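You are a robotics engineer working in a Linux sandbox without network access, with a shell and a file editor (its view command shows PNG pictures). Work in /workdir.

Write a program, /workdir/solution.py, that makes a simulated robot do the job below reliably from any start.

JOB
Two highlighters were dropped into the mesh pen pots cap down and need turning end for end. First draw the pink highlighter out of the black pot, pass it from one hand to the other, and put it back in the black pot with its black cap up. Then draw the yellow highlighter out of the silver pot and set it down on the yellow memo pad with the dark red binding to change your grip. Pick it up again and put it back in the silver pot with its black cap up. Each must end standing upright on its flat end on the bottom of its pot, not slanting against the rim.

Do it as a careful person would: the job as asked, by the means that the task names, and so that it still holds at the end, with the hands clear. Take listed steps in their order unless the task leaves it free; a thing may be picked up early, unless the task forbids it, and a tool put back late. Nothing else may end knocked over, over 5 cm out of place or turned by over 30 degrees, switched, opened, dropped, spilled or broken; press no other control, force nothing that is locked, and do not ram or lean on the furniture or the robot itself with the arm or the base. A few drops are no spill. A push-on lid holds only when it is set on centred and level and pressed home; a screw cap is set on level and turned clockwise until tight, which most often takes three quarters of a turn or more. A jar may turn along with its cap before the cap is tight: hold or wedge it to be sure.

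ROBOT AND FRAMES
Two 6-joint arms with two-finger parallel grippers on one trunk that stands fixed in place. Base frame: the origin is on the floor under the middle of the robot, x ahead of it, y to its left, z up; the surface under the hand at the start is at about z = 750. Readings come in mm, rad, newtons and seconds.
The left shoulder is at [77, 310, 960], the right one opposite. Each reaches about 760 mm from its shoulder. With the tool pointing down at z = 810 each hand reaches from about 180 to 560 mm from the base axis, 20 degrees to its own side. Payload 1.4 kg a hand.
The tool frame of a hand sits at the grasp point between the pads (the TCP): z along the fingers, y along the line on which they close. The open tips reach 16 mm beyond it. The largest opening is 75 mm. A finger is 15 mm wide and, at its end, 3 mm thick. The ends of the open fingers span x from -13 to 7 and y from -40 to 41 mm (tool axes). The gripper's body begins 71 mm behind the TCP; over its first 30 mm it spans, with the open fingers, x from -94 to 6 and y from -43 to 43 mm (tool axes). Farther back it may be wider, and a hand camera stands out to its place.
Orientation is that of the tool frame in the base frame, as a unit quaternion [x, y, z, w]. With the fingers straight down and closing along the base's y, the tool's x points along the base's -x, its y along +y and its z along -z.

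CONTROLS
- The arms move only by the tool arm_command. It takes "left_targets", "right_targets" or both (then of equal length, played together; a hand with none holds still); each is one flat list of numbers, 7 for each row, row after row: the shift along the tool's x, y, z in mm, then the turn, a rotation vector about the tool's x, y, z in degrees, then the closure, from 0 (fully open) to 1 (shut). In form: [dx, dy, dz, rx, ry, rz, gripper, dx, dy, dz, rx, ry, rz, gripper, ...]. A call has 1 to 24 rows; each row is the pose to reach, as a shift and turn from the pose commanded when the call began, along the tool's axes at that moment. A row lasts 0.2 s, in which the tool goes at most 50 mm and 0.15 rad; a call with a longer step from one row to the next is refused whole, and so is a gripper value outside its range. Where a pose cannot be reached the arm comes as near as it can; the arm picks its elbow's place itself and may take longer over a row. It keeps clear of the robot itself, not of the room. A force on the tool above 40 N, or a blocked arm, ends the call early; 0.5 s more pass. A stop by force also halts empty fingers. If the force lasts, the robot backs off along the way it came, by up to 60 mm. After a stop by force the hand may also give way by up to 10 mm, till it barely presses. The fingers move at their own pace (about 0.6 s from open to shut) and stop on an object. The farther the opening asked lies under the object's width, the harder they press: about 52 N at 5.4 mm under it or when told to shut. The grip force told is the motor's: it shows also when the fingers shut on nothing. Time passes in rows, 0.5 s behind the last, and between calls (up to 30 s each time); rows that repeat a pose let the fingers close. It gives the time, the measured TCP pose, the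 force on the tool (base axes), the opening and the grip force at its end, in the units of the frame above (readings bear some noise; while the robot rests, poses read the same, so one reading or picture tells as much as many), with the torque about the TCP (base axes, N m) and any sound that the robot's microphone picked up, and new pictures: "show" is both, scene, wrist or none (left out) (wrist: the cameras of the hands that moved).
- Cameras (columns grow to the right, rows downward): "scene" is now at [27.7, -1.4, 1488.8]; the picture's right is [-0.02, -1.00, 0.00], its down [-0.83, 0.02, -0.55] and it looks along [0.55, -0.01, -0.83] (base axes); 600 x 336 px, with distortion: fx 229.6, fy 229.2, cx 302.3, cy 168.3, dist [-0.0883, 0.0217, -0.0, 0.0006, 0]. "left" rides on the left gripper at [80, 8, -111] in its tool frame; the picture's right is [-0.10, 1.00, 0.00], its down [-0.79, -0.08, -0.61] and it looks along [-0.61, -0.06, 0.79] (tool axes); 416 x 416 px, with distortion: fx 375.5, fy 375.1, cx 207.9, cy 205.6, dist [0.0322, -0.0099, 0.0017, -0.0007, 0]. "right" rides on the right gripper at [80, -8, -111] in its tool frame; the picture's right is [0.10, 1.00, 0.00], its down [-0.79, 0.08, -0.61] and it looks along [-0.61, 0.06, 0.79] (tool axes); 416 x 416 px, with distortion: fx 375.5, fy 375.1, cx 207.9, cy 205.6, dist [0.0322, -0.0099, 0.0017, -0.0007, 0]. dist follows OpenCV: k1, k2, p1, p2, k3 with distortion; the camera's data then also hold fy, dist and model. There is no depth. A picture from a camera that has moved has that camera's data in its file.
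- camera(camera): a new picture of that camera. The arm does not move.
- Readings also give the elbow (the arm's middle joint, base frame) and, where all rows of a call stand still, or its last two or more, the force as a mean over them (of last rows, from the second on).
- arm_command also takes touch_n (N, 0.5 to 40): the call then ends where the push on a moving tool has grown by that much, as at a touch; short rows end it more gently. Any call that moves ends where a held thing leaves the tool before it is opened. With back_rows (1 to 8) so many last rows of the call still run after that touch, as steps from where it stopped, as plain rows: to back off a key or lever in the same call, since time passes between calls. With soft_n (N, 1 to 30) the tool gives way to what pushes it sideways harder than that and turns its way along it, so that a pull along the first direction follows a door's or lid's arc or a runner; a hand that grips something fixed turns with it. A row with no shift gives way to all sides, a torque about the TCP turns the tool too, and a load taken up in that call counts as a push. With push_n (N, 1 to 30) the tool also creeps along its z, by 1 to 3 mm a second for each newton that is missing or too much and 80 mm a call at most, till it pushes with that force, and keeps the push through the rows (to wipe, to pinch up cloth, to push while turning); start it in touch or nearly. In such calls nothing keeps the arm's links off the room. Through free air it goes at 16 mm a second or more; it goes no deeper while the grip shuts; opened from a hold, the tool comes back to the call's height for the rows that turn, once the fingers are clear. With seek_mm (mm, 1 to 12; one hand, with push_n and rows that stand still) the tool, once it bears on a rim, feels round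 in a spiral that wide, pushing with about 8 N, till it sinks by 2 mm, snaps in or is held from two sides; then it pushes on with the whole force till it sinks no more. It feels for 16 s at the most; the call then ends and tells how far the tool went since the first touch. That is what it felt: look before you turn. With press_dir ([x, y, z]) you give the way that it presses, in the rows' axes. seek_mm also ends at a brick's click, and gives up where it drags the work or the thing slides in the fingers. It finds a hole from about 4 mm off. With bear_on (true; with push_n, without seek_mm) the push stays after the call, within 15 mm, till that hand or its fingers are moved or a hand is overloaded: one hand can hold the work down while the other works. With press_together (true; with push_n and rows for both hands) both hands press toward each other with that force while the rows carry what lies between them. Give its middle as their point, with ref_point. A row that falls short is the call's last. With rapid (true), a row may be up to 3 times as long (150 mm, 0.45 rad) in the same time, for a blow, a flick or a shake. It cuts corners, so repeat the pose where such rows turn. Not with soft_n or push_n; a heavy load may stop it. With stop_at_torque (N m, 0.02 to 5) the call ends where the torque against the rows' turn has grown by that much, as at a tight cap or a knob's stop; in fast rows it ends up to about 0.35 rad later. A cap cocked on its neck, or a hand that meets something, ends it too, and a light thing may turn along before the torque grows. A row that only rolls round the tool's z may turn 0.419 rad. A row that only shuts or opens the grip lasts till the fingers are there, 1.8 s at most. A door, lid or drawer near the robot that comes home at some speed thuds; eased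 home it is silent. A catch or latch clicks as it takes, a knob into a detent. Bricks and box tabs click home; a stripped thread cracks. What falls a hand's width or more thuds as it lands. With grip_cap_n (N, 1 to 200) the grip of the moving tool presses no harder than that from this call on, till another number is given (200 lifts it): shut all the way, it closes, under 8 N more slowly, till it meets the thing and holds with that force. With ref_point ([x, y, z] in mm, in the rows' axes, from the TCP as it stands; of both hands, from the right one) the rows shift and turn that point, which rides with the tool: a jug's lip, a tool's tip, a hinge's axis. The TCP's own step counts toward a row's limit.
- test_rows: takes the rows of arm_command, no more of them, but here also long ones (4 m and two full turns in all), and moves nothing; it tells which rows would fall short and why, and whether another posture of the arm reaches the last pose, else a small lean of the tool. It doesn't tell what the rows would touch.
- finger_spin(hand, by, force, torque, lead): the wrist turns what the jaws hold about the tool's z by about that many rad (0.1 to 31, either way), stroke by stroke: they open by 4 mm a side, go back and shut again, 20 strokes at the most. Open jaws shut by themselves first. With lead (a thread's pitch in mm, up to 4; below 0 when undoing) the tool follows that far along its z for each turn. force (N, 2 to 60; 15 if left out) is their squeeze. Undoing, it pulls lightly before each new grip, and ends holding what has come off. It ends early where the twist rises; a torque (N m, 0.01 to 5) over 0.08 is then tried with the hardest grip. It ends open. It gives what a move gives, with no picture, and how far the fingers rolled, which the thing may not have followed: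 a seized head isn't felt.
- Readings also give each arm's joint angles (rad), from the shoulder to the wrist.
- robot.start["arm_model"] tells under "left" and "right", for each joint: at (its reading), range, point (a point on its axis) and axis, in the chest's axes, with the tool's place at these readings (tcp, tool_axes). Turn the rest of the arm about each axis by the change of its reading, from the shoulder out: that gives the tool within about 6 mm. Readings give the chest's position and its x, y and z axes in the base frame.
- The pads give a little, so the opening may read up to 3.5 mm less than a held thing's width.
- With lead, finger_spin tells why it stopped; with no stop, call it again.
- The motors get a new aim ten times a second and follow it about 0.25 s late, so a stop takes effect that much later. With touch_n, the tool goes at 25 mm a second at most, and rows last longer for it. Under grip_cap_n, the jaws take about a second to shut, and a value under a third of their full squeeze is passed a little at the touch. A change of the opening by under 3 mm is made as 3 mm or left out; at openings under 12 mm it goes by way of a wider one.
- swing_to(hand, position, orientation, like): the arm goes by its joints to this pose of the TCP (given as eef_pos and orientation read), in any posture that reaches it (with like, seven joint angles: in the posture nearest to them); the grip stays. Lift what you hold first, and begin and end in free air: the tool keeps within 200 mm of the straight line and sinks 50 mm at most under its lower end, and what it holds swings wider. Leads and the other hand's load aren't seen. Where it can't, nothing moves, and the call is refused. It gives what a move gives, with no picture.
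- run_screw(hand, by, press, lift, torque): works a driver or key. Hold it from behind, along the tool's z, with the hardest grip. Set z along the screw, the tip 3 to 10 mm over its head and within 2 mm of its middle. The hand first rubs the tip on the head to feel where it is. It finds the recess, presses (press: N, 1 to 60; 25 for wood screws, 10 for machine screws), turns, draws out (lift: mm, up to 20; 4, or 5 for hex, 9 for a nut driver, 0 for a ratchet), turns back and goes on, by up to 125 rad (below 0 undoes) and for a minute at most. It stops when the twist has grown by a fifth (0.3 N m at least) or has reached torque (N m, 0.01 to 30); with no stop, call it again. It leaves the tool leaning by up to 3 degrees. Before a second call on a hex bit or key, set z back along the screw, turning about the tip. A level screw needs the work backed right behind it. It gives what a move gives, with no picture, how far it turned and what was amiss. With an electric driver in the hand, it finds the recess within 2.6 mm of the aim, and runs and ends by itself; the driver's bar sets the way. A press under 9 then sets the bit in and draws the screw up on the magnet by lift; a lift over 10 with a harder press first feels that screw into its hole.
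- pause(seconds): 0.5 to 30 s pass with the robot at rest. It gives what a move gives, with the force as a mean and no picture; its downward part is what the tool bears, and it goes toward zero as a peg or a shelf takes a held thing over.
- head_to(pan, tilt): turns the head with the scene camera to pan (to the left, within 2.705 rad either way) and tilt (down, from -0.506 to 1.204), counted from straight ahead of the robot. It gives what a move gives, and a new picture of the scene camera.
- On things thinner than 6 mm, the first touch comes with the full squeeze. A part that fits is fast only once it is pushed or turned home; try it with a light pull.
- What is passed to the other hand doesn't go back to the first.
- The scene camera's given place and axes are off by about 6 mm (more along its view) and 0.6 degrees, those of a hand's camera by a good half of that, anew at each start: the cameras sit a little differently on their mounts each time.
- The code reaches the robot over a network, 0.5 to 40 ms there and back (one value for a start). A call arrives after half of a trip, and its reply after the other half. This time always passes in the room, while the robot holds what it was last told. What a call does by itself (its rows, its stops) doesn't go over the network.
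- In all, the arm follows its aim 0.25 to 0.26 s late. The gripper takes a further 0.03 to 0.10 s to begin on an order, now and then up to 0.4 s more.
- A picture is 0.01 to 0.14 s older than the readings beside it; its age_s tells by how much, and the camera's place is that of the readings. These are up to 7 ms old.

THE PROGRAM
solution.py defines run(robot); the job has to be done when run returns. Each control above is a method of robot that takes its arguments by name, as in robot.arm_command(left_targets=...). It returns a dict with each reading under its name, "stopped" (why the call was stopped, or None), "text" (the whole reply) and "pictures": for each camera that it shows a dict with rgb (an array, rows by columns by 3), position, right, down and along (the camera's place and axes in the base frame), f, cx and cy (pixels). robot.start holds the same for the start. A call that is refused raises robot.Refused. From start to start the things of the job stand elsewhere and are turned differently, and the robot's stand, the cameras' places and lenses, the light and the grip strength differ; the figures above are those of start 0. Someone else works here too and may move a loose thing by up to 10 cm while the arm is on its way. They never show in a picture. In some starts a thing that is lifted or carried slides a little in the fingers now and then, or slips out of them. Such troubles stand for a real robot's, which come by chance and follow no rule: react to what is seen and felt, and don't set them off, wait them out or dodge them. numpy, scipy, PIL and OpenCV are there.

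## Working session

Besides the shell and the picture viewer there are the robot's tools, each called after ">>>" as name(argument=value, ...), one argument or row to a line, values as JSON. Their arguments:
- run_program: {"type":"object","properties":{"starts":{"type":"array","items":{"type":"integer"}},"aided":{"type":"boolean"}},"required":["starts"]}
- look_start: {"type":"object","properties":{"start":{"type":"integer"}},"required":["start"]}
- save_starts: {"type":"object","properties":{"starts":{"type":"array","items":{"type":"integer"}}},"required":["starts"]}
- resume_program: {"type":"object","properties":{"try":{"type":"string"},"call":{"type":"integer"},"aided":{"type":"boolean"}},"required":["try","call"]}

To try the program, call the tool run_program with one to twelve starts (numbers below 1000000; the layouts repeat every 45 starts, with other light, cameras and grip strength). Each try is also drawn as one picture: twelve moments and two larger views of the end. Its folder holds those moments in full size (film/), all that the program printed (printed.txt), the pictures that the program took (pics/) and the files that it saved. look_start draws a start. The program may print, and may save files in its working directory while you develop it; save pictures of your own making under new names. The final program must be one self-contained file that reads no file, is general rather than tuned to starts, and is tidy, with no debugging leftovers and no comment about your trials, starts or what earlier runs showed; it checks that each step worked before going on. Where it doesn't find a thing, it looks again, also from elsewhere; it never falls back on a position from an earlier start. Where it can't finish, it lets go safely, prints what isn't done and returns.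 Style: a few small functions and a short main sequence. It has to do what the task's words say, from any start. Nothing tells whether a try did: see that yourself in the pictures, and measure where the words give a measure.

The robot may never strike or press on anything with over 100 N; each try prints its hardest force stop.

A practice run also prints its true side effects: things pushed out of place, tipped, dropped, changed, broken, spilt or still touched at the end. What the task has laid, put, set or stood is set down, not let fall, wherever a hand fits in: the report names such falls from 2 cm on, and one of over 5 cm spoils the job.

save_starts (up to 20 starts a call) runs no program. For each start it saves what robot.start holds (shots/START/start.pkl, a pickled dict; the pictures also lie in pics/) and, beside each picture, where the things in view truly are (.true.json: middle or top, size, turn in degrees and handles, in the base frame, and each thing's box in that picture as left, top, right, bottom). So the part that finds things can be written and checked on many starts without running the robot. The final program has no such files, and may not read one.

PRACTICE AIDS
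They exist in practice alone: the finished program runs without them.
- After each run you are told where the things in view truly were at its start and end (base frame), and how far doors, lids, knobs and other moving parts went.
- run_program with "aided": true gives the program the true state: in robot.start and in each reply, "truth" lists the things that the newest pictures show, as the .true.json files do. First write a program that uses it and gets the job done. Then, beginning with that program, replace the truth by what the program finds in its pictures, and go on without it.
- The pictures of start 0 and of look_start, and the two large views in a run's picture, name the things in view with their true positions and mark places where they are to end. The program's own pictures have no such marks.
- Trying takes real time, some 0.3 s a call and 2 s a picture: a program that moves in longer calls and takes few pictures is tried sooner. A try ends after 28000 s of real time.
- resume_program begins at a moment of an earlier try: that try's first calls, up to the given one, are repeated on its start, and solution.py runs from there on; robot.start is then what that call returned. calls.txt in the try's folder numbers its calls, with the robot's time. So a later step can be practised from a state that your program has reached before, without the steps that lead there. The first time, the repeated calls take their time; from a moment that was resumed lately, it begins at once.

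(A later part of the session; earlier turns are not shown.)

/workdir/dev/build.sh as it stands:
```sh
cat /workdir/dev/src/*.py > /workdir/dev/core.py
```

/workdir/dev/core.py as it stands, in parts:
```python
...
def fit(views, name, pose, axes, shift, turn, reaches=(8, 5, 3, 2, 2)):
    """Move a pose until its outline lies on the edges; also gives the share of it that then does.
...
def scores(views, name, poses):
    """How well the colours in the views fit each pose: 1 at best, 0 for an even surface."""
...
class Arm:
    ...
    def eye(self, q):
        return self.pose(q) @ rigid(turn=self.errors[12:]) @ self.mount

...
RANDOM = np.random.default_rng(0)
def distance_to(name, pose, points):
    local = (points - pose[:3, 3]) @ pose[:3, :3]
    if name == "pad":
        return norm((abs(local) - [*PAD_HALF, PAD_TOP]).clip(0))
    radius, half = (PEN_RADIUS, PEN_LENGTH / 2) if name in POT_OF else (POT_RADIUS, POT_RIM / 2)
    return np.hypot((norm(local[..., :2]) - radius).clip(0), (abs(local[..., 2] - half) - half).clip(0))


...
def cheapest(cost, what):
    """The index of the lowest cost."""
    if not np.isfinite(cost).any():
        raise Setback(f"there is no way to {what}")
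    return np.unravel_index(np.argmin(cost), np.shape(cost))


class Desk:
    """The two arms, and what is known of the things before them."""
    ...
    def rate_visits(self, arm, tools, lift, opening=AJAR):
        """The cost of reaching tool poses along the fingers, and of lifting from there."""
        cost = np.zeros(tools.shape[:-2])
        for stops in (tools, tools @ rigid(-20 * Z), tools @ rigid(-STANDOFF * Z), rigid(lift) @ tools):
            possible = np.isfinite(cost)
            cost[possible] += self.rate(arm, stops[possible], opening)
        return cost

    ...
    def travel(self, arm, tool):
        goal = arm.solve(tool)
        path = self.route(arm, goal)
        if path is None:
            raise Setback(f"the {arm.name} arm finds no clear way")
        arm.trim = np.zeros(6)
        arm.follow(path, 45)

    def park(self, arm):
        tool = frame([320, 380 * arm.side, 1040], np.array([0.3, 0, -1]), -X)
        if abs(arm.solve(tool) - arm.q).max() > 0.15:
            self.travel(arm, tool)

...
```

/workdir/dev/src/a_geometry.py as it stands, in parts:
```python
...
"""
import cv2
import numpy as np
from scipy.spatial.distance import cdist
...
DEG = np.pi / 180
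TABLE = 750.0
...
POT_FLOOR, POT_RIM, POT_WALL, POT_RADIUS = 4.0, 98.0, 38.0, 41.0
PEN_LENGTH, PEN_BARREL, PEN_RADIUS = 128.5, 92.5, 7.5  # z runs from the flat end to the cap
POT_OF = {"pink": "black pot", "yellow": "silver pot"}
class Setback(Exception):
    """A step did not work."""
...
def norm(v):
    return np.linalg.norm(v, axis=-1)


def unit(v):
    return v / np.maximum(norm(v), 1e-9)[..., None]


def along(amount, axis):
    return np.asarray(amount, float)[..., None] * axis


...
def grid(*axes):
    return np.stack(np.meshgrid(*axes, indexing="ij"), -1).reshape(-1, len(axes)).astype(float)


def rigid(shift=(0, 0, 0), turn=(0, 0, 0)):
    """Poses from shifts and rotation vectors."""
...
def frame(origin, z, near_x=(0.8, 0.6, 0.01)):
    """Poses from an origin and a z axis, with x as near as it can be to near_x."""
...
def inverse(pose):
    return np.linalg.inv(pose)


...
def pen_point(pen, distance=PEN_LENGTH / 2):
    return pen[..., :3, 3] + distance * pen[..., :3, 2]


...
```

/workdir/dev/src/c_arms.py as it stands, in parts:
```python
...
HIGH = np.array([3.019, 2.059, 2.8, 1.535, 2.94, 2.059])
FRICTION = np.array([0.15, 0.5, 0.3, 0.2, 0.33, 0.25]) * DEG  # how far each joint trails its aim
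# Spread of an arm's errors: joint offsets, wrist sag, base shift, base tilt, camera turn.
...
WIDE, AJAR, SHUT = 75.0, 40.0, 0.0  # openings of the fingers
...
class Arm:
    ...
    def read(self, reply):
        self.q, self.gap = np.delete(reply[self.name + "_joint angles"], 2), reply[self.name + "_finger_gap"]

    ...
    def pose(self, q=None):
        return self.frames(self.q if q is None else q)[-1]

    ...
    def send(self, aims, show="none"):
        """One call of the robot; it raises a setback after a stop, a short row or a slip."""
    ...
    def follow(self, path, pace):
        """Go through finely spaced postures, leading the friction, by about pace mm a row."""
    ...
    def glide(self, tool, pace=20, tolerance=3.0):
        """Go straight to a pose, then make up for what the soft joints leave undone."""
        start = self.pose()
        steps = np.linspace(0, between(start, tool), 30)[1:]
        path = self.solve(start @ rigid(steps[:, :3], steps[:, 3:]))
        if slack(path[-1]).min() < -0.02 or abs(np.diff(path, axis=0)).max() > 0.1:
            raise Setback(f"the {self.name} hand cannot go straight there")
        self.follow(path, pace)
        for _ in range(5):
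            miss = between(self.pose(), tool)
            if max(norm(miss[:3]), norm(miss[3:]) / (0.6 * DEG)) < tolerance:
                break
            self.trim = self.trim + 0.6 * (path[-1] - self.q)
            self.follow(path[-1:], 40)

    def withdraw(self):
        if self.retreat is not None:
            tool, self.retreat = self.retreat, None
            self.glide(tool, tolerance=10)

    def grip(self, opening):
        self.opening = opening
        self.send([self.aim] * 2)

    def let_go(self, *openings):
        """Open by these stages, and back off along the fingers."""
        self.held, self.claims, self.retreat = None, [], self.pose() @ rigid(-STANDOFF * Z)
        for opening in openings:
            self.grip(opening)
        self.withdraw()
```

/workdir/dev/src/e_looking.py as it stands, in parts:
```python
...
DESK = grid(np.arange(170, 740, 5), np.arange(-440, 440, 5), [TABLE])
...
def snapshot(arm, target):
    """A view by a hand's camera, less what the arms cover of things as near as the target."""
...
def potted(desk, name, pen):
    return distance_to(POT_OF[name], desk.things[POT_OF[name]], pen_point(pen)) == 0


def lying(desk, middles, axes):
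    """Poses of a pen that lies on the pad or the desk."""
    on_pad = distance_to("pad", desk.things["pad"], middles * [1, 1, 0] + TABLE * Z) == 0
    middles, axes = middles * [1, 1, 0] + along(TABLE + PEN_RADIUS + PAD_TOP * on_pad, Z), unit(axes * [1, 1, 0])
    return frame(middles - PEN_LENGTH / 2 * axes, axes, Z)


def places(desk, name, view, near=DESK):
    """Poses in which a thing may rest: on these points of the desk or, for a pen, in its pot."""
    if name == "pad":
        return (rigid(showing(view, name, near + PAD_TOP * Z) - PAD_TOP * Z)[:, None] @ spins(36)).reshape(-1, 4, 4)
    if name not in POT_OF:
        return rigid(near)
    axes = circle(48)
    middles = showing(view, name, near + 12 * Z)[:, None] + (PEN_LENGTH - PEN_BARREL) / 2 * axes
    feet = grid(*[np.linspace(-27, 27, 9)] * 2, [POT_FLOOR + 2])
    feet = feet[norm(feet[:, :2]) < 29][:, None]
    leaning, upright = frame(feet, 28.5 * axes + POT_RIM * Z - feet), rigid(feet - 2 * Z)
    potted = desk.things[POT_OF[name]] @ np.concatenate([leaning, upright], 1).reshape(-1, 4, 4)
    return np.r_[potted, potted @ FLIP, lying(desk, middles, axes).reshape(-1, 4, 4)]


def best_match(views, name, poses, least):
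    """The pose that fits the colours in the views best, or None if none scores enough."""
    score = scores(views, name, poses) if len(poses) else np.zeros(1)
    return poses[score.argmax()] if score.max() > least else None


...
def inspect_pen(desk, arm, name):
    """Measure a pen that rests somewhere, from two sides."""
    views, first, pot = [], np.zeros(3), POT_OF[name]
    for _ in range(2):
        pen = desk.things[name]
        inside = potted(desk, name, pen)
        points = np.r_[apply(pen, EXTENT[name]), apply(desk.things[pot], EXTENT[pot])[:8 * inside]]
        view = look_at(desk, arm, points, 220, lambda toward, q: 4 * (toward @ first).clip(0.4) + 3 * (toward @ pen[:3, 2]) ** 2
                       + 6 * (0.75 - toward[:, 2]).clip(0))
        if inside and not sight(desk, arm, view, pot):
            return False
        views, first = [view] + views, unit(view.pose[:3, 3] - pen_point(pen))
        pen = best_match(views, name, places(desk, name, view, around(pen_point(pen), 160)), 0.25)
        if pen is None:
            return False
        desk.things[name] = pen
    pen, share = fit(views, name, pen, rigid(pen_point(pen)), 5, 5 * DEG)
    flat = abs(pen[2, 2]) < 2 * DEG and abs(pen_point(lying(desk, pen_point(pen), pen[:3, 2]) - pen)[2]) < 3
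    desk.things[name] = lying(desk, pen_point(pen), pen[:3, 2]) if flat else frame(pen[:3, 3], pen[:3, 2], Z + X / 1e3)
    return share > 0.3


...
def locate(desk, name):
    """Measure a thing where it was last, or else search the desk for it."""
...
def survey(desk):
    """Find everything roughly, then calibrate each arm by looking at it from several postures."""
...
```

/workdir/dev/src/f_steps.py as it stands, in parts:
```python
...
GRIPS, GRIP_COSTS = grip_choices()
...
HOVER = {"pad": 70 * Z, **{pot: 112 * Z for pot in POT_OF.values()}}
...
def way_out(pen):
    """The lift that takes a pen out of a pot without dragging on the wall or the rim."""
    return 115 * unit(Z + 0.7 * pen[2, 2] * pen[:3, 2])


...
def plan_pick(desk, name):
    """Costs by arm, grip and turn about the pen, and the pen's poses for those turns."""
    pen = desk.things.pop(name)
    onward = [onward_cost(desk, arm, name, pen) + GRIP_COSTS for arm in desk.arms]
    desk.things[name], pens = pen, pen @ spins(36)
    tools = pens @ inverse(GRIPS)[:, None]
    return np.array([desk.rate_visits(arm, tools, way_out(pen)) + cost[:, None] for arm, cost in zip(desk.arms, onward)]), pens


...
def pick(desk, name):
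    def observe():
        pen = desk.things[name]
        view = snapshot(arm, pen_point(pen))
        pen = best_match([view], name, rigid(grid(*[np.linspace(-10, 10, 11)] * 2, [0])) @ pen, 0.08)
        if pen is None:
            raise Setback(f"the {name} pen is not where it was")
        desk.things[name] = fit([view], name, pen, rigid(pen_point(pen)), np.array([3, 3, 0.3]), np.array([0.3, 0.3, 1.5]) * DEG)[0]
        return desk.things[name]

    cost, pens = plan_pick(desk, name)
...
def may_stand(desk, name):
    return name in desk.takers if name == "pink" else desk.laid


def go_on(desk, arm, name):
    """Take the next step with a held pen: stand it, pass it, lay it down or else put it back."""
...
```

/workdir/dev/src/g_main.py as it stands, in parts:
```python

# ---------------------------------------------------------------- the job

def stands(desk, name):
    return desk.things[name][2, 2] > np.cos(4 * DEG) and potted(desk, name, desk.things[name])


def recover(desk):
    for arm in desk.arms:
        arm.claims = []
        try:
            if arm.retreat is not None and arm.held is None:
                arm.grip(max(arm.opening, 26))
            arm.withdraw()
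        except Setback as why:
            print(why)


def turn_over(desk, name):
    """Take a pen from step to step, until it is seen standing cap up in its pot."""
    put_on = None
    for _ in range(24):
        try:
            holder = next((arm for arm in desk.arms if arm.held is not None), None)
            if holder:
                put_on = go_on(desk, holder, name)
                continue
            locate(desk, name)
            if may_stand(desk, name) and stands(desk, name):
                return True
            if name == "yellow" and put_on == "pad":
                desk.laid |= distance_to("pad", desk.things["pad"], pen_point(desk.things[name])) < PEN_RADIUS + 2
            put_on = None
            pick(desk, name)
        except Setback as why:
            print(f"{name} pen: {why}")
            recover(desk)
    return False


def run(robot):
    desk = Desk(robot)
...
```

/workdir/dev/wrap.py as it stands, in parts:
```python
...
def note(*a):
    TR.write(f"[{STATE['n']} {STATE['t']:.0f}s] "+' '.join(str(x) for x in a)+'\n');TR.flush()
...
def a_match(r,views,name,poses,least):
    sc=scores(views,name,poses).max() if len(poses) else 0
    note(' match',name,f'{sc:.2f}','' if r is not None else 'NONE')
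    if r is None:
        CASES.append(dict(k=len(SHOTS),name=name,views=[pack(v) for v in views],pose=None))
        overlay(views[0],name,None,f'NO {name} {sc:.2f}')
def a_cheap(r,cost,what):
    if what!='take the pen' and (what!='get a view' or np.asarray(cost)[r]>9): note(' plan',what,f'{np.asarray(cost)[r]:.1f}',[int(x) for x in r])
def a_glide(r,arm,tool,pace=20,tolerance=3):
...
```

View /workdir/runs/012_start11/film.png

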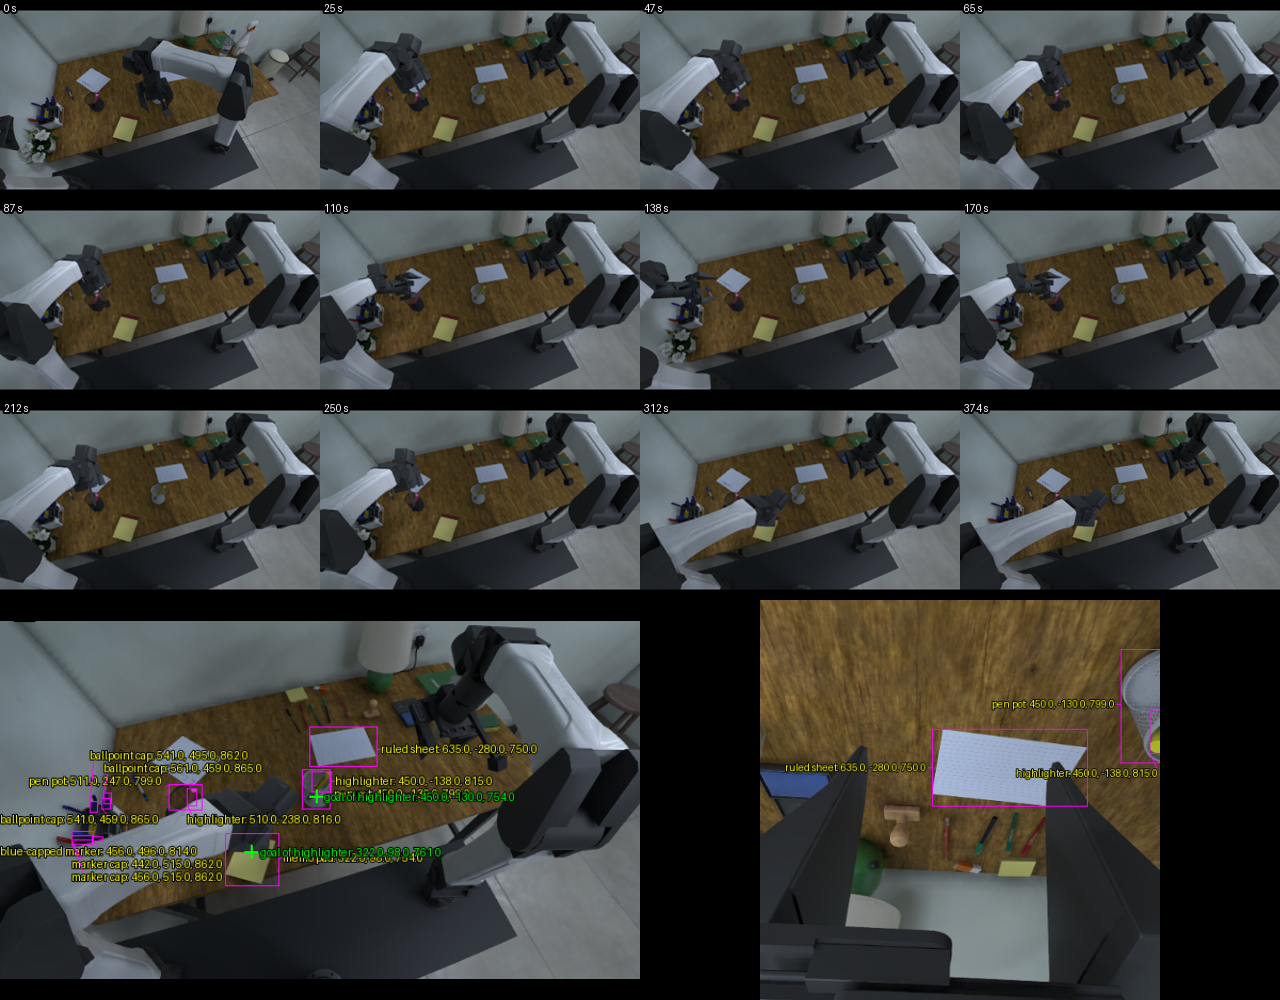

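```bash
cd /workdir/dev; python3 - <<'E'
import re
def sub(f,a,b):
    s=open('src/'+f).read();assert s.count(a)==1,(f,a,s.count(a));open('src/'+f,'w').write(s.replace(a,b))
sub('c_arms.py','np.array([0.15, 0.5, 0.3, 0.2, 0.33, 0.25])','np.array([0.11, 0.38, 0.22, 0.15, 0.25, 0.19])')
sub('c_arms.py','''            self.trim = self.trim + 0.6 * (path[-1] - self.q)
            self.follow(path[-1:], 40)
''','''            self.trim = self.trim + 0.55 * (path[-1] - self.q)
            self.lead = np.clip(self.lead + 2.5 * (path[-1] - self.q), -FRICTION, FRICTION)
            self.send(self.aim + along([0.5, 1, 1], path[-1] + self.lead + self.trim - self.aim))
''')
sub('e_looking.py','''    pen, share = fit(views, name, pen, rigid(pen_point(pen)), 5, 5 * DEG)
    flat = abs(pen[2, 2]) < 2 * DEG and abs(pen_point(lying(desk, pen_point(pen), pen[:3, 2]) - pen)[2]) < 3
    desk.things[name] = lying(desk, pen_point(pen), pen[:3, 2]) if flat else frame(pen[:3, 3], pen[:3, 2], Z + X / 1e3)
    return share > 0.3
''','''    for shift in (5, np.array([3, 3, 0.3])):
        pen, share = fit(views, name, pen, rigid(pen_point(pen)), shift, 5 * DEG)
        desk.things[name] = pen = at_rest(desk, name, pen)
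    return share > 0.3
''')
sub('e_looking.py','''def places(desk''','''def at_rest(desk, name, pen):
    """A measured pose, set down on what the pen evidently rests on."""
    flat, axis = lying(desk, pen_point(pen), pen[:3, 2]), pen[:3, 2]
    if abs(axis[2]) < 2 * DEG and abs(pen_point(flat - pen)[2]) < 4:
        return flat
    lowest = pen_point(pen)[2] - PEN_LENGTH / 2 * abs(axis[2]) - 0.8 * PEN_RADIUS * norm(axis[:2])
    lift = TABLE + POT_FLOOR - lowest if potted(desk, name, pen) else 0
    return frame(pen[:3, 3] + np.clip(lift, -6, 6) * Z, axis, Z + X / 1e3)


def places(desk''')
sub('f_steps.py','''        pen = desk.things[name]
        view = snapshot(arm, pen_point(pen))
        pen = best_match([view], name, rigid(grid(*[np.linspace(-10, 10, 11)] * 2, [0])) @ pen, 0.08)
        if pen is None:
            raise Setback(f"the {name} pen is not where it was")
        desk.things[name] = fit([view], name, pen, rigid(pen_point(pen)), np.array([3, 3, 0.3]), np.array([0.3, 0.3, 1.5]) * DEG)[0]
        return desk.things[name]
''','''        pen, pinch = desk.things[name], (pens[turn] @ inverse(GRIPS[grip]))[:3, 3]
        view = snapshot(arm, pinch)
        sight_line = frame(pinch, pinch - view.pose[:3, 3], pen[:3, 2])
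        shifts = grid(np.linspace(-6, 6, 5), np.linspace(-10, 10, 21), [0])
        poses = rigid(shifts @ sight_line[:3, :3].T) @ pen
        score = scores([view], name, poses) - 0.01 * norm(shifts)
        if score.max() < 0.08:
            raise Setback(f"the {name} pen is not where it was")
        return fit([view], name, poses[score.argmax()], sight_line, np.array([3, 2, 0.3]), 0.3 * DEG)[0]
''')
sub('f_steps.py','''    return np.array([desk.rate_visits(arm, tools, way_out(pen)) + cost[:, None] for arm, cost in zip(desk.arms, onward)]), pens
''','''    # The fingers should close on a level line, and the camera should see the grip over the rim.
    below_rim = (TABLE + POT_RIM + 10 - (tools @ desk.arms[0].mount)[..., 2, 3]).clip(0)
    awkward = 4 * abs(tools[..., 2, 1]) + below_rim / 50
    return np.array([desk.rate_visits(arm, tools, way_out(pen)) + cost[:, None] + awkward
                     for arm, cost in zip(desk.arms, onward)]), pens
''')
open('src/g_main.py','w').write('''

# ---------------------------------------------------------------- the job

def stands(desk, name):
    return desk.things[name][2, 2] > np.cos(4 * DEG) and potted(desk, name, desk.things[name])


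def recover(desk):
    """Take the hands out of tight places."""
    for arm in desk.arms:
        arm.claims = []
        with suppress(Setback):
            if arm.retreat is not None and arm.held is None:
                arm.grip(max(arm.opening, 26))
            arm.withdraw()


def turn_over(desk, name):
    """Take a pen from step to step until it is seen standing cap up in its pot; tell if it was so at once."""
    put_on = None
    for step in range(24):
        try:
            holder = next((arm for arm in desk.arms if arm.held is not None), None)
            if holder:
                put_on = go_on(desk, holder, name)
                continue
            locate(desk, name)
            if may_stand(desk, name) and stands(desk, name):
                return step == 0
            if name == "yellow" and put_on == "pad":
                desk.laid |= distance_to("pad", desk.things["pad"], pen_point(desk.things[name])) < PEN_RADIUS + 2
            put_on = None
            pick(desk, name)
        except Setback as why:
            print(f"{name} highlighter: {why}")
            recover(desk)
    raise Setback(f"the {name} highlighter could not be made to stand")


def put_aside(desk, arm):
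    """Let go of a pen as low over a free part of the desk as the hand can bring it."""
    axes = unit(RANDOM.normal(size=(4000, 3)))
    feet = RANDOM.choice(DESK, len(axes)) + PEN_RADIUS * Z
    pens = frame(feet + along(PEN_LENGTH * (axes[:, 2] < 0), -axes), axes, RANDOM.normal(size=axes.shape))
    tools = pens @ inverse(arm.held)
    crowded = np.min([distance_to(name, pose, pen_point(pens)) for name, pose in desk.things.items()], 0) < 75
    tool = tools[cheapest(desk.rate_visits(arm, tools, HOVER["pad"]) + pen_point(pens)[:, 2] + 100 * crowded, "let go")]
    desk.travel(arm, rigid(HOVER["pad"]) @ tool)
    arm.glide(tool, 8)
    arm.let_go(AJAR)


def run(robot):
    desk, undone = Desk(robot), list(POT_OF)
    try:
        survey(desk)
        # Work on one pen can upset the other, so it ends only on a pen that needs nothing more.
        for name in list(POT_OF) * 3:
            undone = list(POT_OF)[:1] * (name == "pink") + list(POT_OF)[1:] * (not desk.laid or name == "yellow")
            if turn_over(desk, name):
                break
        print("Both highlighters stand cap up in their pots.")
    except Setback as why:
        print(f"Stopped, as {why}. Not done: {' and '.join(undone)} highlighter.")
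    for arm in desk.arms:
        with suppress(Setback):
            if arm.held is not None:
                put_aside(desk, arm)
            desk.park(arm)
''')
sub('a_geometry.py','import cv2\n','from contextlib import suppress\n\nimport cv2\n')
s=open('wrap.py').read()
s=s.replace("if what!='take the pen' and (what!='get a view' or np.asarray(cost)[r]>9)","if what!='take the pen' and (what!='get a view' or np.asarray(cost)[r]>9) and np.ndim(cost)+(len(cost)!=6)>1")
s=s.replace("    note(' match',name,f'{sc:.2f}','' if r is not None else 'NONE')","    if r is None or sc<.45: note(' match',name,f'{sc:.2f}','' if r is not None else 'NONE')")
open('wrap.py','w').write(s)
E
sh build.sh; cd ..; cat > solution.py <<'E'
import sys
sys.path.insert(0, '/workdir/dev')
from wrap import run
E
cd dev; OMP_NUM_THREADS=1 timeout 500 python3 pm.py 1 11 2>&1 | tail -8
```

```text
    close_on(desk, arm, pens[turn], GRIPS[grip], observe)
    ~~~~~~~~^^^^^^^^^^^^^^^^^^^^^^^^^^^^^^^^^^^^^^^^^^^^^
  File "/workdir/dev/core.py", line 1007, in close_on
    seen = observe()
  File "/workdir/dev/core.py", line 1020, in observe
    sight_line = frame(pinch, pinch - view.pose[:3, 3], pen[:3, 2])
                                      ^^^^^^^^^
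AttributeError: 'NoneType' object has no attribute 'pose'
```

```bash
cd /workdir/dev; cat pm.py
```

```text
"planner test on a kinematic mock"
import sys,pickle,json,time,core
from core import *
np.set_printoptions(precision=1,suppress=True,linewidth=200)
def layout(s):
    T=[t for c in('scene','left','right') for t in json.load(open(f'/workdir/shots/{s}/pics/000_{c}.true.json'))['things']]
    pots=sorted({tuple((t.get('centre') or t['top'])[:2]) for t in T if t['name'].startswith('pen pot')},key=lambda c:-c[1])
    pad=[t for t in T if t['name']=='memo pad'][0];rng=np.random.default_rng(s)
    if len(pots)<2: pots=pots+[(470,-90)] if pots[0][1]>20 else [(520,170)]+pots
    out={'pad':rigid([*pad['centre'][:2],750],pad['yaw']*DEG*Z)}
    for (n,p),c in zip(POT_OF.items(),pots):
        c=np.r_[c,750.];out[p]=rigid(c);a=[t for t in T if t['name']=='highlighter' and norm(t['centre'][:2]-c[:2])<30]
        d=unit((a[0]['centre']-c)*[1,1,0]) if a else circle(360)[rng.integers(360)]
        foot=c-26.5*d+7.6*Z;P=frame(foot,c+28.5*d+98*Z-foot)@FLIP;out[n]=frame(P[:3,3],P[:3,2],Z)
    return out
class Mock:
    class Refused(Exception): pass
    def __init__(s,n):
        s.start=pickle.load(open(f'/workdir/shots/{n}/start.pkl','rb'));s.r=dict(s.start);s.t=0;s.n=0
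    def arm_command(s,show=None,**k):
        for h,side in(('left',1),('right',-1)):
            if h+'_targets' in k:
                a=np.reshape(k[h+'_targets'],(-1,7));assert len(a)<=24
                P=rigid(a[:,:3],a[:,3:6]*DEG);d=between(np.r_[np.eye(4)[None],P[:-1]],P)
                assert norm(d[:,:3]).max()<50 and norm(d[:,3:]).max()<.15,d
                arm=s.desk.arms[side<0];q=joints_for(side,links(side,arm.aim)[-1]@P[-1])-arm.lead
                s.r[h+'_joint angles']=np.insert(q,2,0);s.r[h+'_finger_gap']=max(14,75*(1-a[-1,6]))
        s.t+=.2*len(a)+.5;s.n+=1;s.r['stopped']=None;return s.r
core.snapshot=lambda *a:None
core.sight=lambda *a:True
core.best_match=lambda v,n,P,l:P[len(P)//2]
core.fit=lambda v,n,p,*a:(p,1)
core.watch_held=lambda h,n,l:h.pose()@h.held
def _loc(d,n):
    if n not in d.things: d.things[n]=rigid(d.things[POT_OF[n]][:3,3]-d.homes[POT_OF[n]][:3,3])@layout(s)[n]
core.locate=_loc
info=[]
def wrap(name):
    f=getattr(core,name)
    def g(*a):
        r=f(*a);c=np.asarray(a[0])[r]
        if a[1]!="take the pen" and (a[1]!="get a view" and np.size(a[0])>6 or c>9): info.append(f'{a[1].split()[0]} {c:.1f}'+(f' {"LR"[r[0]]}{[-75,-60,-45,-20,0,20,40,60,75,90,105][r[1]//4]}{"dt"[r[1]//2%2]}' if len(r)==3 else ''))
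        return r
    setattr(core,name,g)
wrap('cheapest')
if __name__=='__main__':
  for s in (map(int,sys.argv[1:]) if sys.argv[1:] else range(45)):
    m=Mock(s);d=m.desk=Desk(m);d.things=layout(s);d.floor=TABLE;t=time.process_time();info.clear()
    far=norm(d.things['black pot'][:2,3]-[60,-300])
    def say(*a):
        info.append('!'+' '.join(map(str,a)))
        if sum(x[0]=='!' for x in info)>2: raise KeyboardInterrupt
    core.print=say
    for n in POT_OF:
        try: info.append(str(core.turn_over(d,n)))
        except KeyboardInterrupt: info[:]=[x.lstrip('!') for x in info];d.arms[0].held=d.arms[1].held=None
    print(s,int(far),' | '.join(dict.fromkeys(info)),f't={m.t:.0f} n={m.n} cpu={time.process_time()-t:.0f}',flush=True)
```

```bash
cd /workdir/dev; cat > ed.py <<'E'
def sub(f,a,b):
    s=open('/workdir/dev/src/'+f).read();assert s.count(a)==1,(f,a,s.count(a));open('/workdir/dev/src/'+f,'w').write(s.replace(a,b))
E
python3 - <<'E'
from ed import sub
sub('g_main.py','''            undone = list(POT_OF)[:1] * (name == "pink") + list(POT_OF)[1:] * (not desk.laid or name == "yellow")
            if turn_over(desk, name):
                break
''','''            undone.add(name)
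            untouched = turn_over(desk, name)
            undone.remove(name)
            if untouched:
                break
''')
sub('g_main.py','Desk(robot), list(POT_OF)','Desk(robot), set(POT_OF)')
sub('g_main.py',"' and '.join(undone)","' and '.join(sorted(undone))")
s=open('pm.py').read()
s=s.replace("core.snapshot=lambda *a:None","core.snapshot=lambda arm,t:type('V',(),{'pose':arm.eye(arm.q)})\ncore.scores=lambda v,n,P:np.ones(len(P))")
open('pm.py','w').write(s)
E
sh build.sh; (OMP_NUM_THREADS=1 timeout 570 python3 pm.py 1 11 0 2 3 4 5 6 7 8 2>&1 | cut -c1-200 > /tmp/a.txt &  OMP_NUM_THREADS=1 timeout 570 python3 pm.py 9 10 12 13 14 15 16 17 18 2>&1 | cut -c1-200 > /tmp/b.txt; wait); cat /tmp/a.txt /tmp/b.txt
```

```text
1 588 grip 1.1 L75d | pass 6.6 | set 0.2 | False | grip 9.9 R-60t | set 5.5 | grip 2.9 L75t | set 0.3 t=92 n=52 cpu=4
11 708 grip 2.2 R40d | pass 7.1 | set 0.5 | False | grip 6.2 L90t | set 4.1 | get 13.0 | grip 2.5 L60t | set 0.1 t=100 n=53 cpu=4
0 574 grip 1.8 L75d | pass 6.5 | set 0.2 | False | grip 12.7 L105t | set 8.9 | grip 5.3 R-60t | set 1.5 t=100 n=53 cpu=4
2 705 grip 1.3 L75d | pass 7.2 | set 0.3 | False | grip 8.7 R-60t | set 3.5 | grip 2.6 L60t | set 0.1 t=94 n=52 cpu=4
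3 755 grip 6.4 L75d | pass 11.4 | set 4.4 | False | grip 6.0 L90t | set 4.0 | get 13.2 | grip 2.7 L60t | set 0.1 t=104 n=54 cpu=4
4 634 grip 2.1 L-20t | pass 5.8 | set 0.2 | False | grip 10.9 R-60t | set 6.3 | grip 4.2 L60t | set 0.3 t=95 n=55 cpu=4
5 579 grip 1.3 R90d | pass 6.2 | set 0.4 | False | grip 6.5 R90t | set 4.2 | get 14.2 | grip 3.3 R60t | set 0.8 t=96 n=53 cpu=3
6 650 grip 1.1 L75d | pass 7.1 | set 0.3 | False | grip 9.1 R-45t | set 4.8 | grip 2.6 L60t | set 0.2 t=93 n=52 cpu=3
7 632 grip 2.0 L60d | pass 6.3 | set 0.2 | False | grip 8.2 L105d | set 6.3 | grip 2.7 L75t | set 0.4 t=100 n=53 cpu=3
8 787 grip 6.0 R75t | pass 6.5 | set 0.3 | False | grip 8.0 L75t | set 4.8 | grip 2.4 L75t t=99 n=53 cpu=3
9 657 grip 1.9 L0t | pass 5.7 | set 0.2 | False | grip 10.5 L105t | set 7.1 | get 11.6 | grip 2.9 L60d t=95 n=53 cpu=3
10 643 grip 1.1 L75d | pass 7.0 | set 0.2 | False | grip 11.0 L105t | set 8.1 | grip 3.1 L60t | set 0.1 t=99 n=53 cpu=3
12 733 grip 1.7 L75d | pass 7.4 | set 0.8 | False | grip 5.7 L90t | set 3.4 | get 12.6 | grip 2.5 L60t | set 0.1 t=98 n=53 cpu=4
13 576 grip 1.0 L75d | pass 6.3 | set 0.2 | False | grip 5.7 L90t | set 3.6 | get 14.3 | grip 2.6 L60t | set 0.1 t=93 n=53 cpu=4
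14 522 grip 1.9 L0t | pass 6.2 | set 0.3 | False | grip 10.8 L60t | set 7.6 | grip 6.2 R-60t | set 1.4 t=96 n=53 cpu=4
15 633 grip 1.2 L90d | pass 5.9 | set 0.2 | False | grip 7.0 L75t | set 4.0 | grip 2.7 L75t | set 0.3 t=98 n=54 cpu=4
16 742 grip 2.1 R40d | pass 6.3 | set 0.3 | False | grip 5.1 L90t | set 3.4 | get 13.8 | grip 2.5 L60t | set 0.2 t=99 n=53 cpu=4
17 657 grip 1.9 L75d | pass 6.6 | set 0.3 | False | grip 6.7 L105t | set 3.8 | get 12.4 | grip 2.7 L75t t=101 n=54 cpu=3
18 655 grip 1.1 L75d | pass 6.9 | set 0.3 | False | grip 10.2 R60t | set 6.7 | grip 4.7 R75t | set 1.0 t=102 n=55 cpu=3
```

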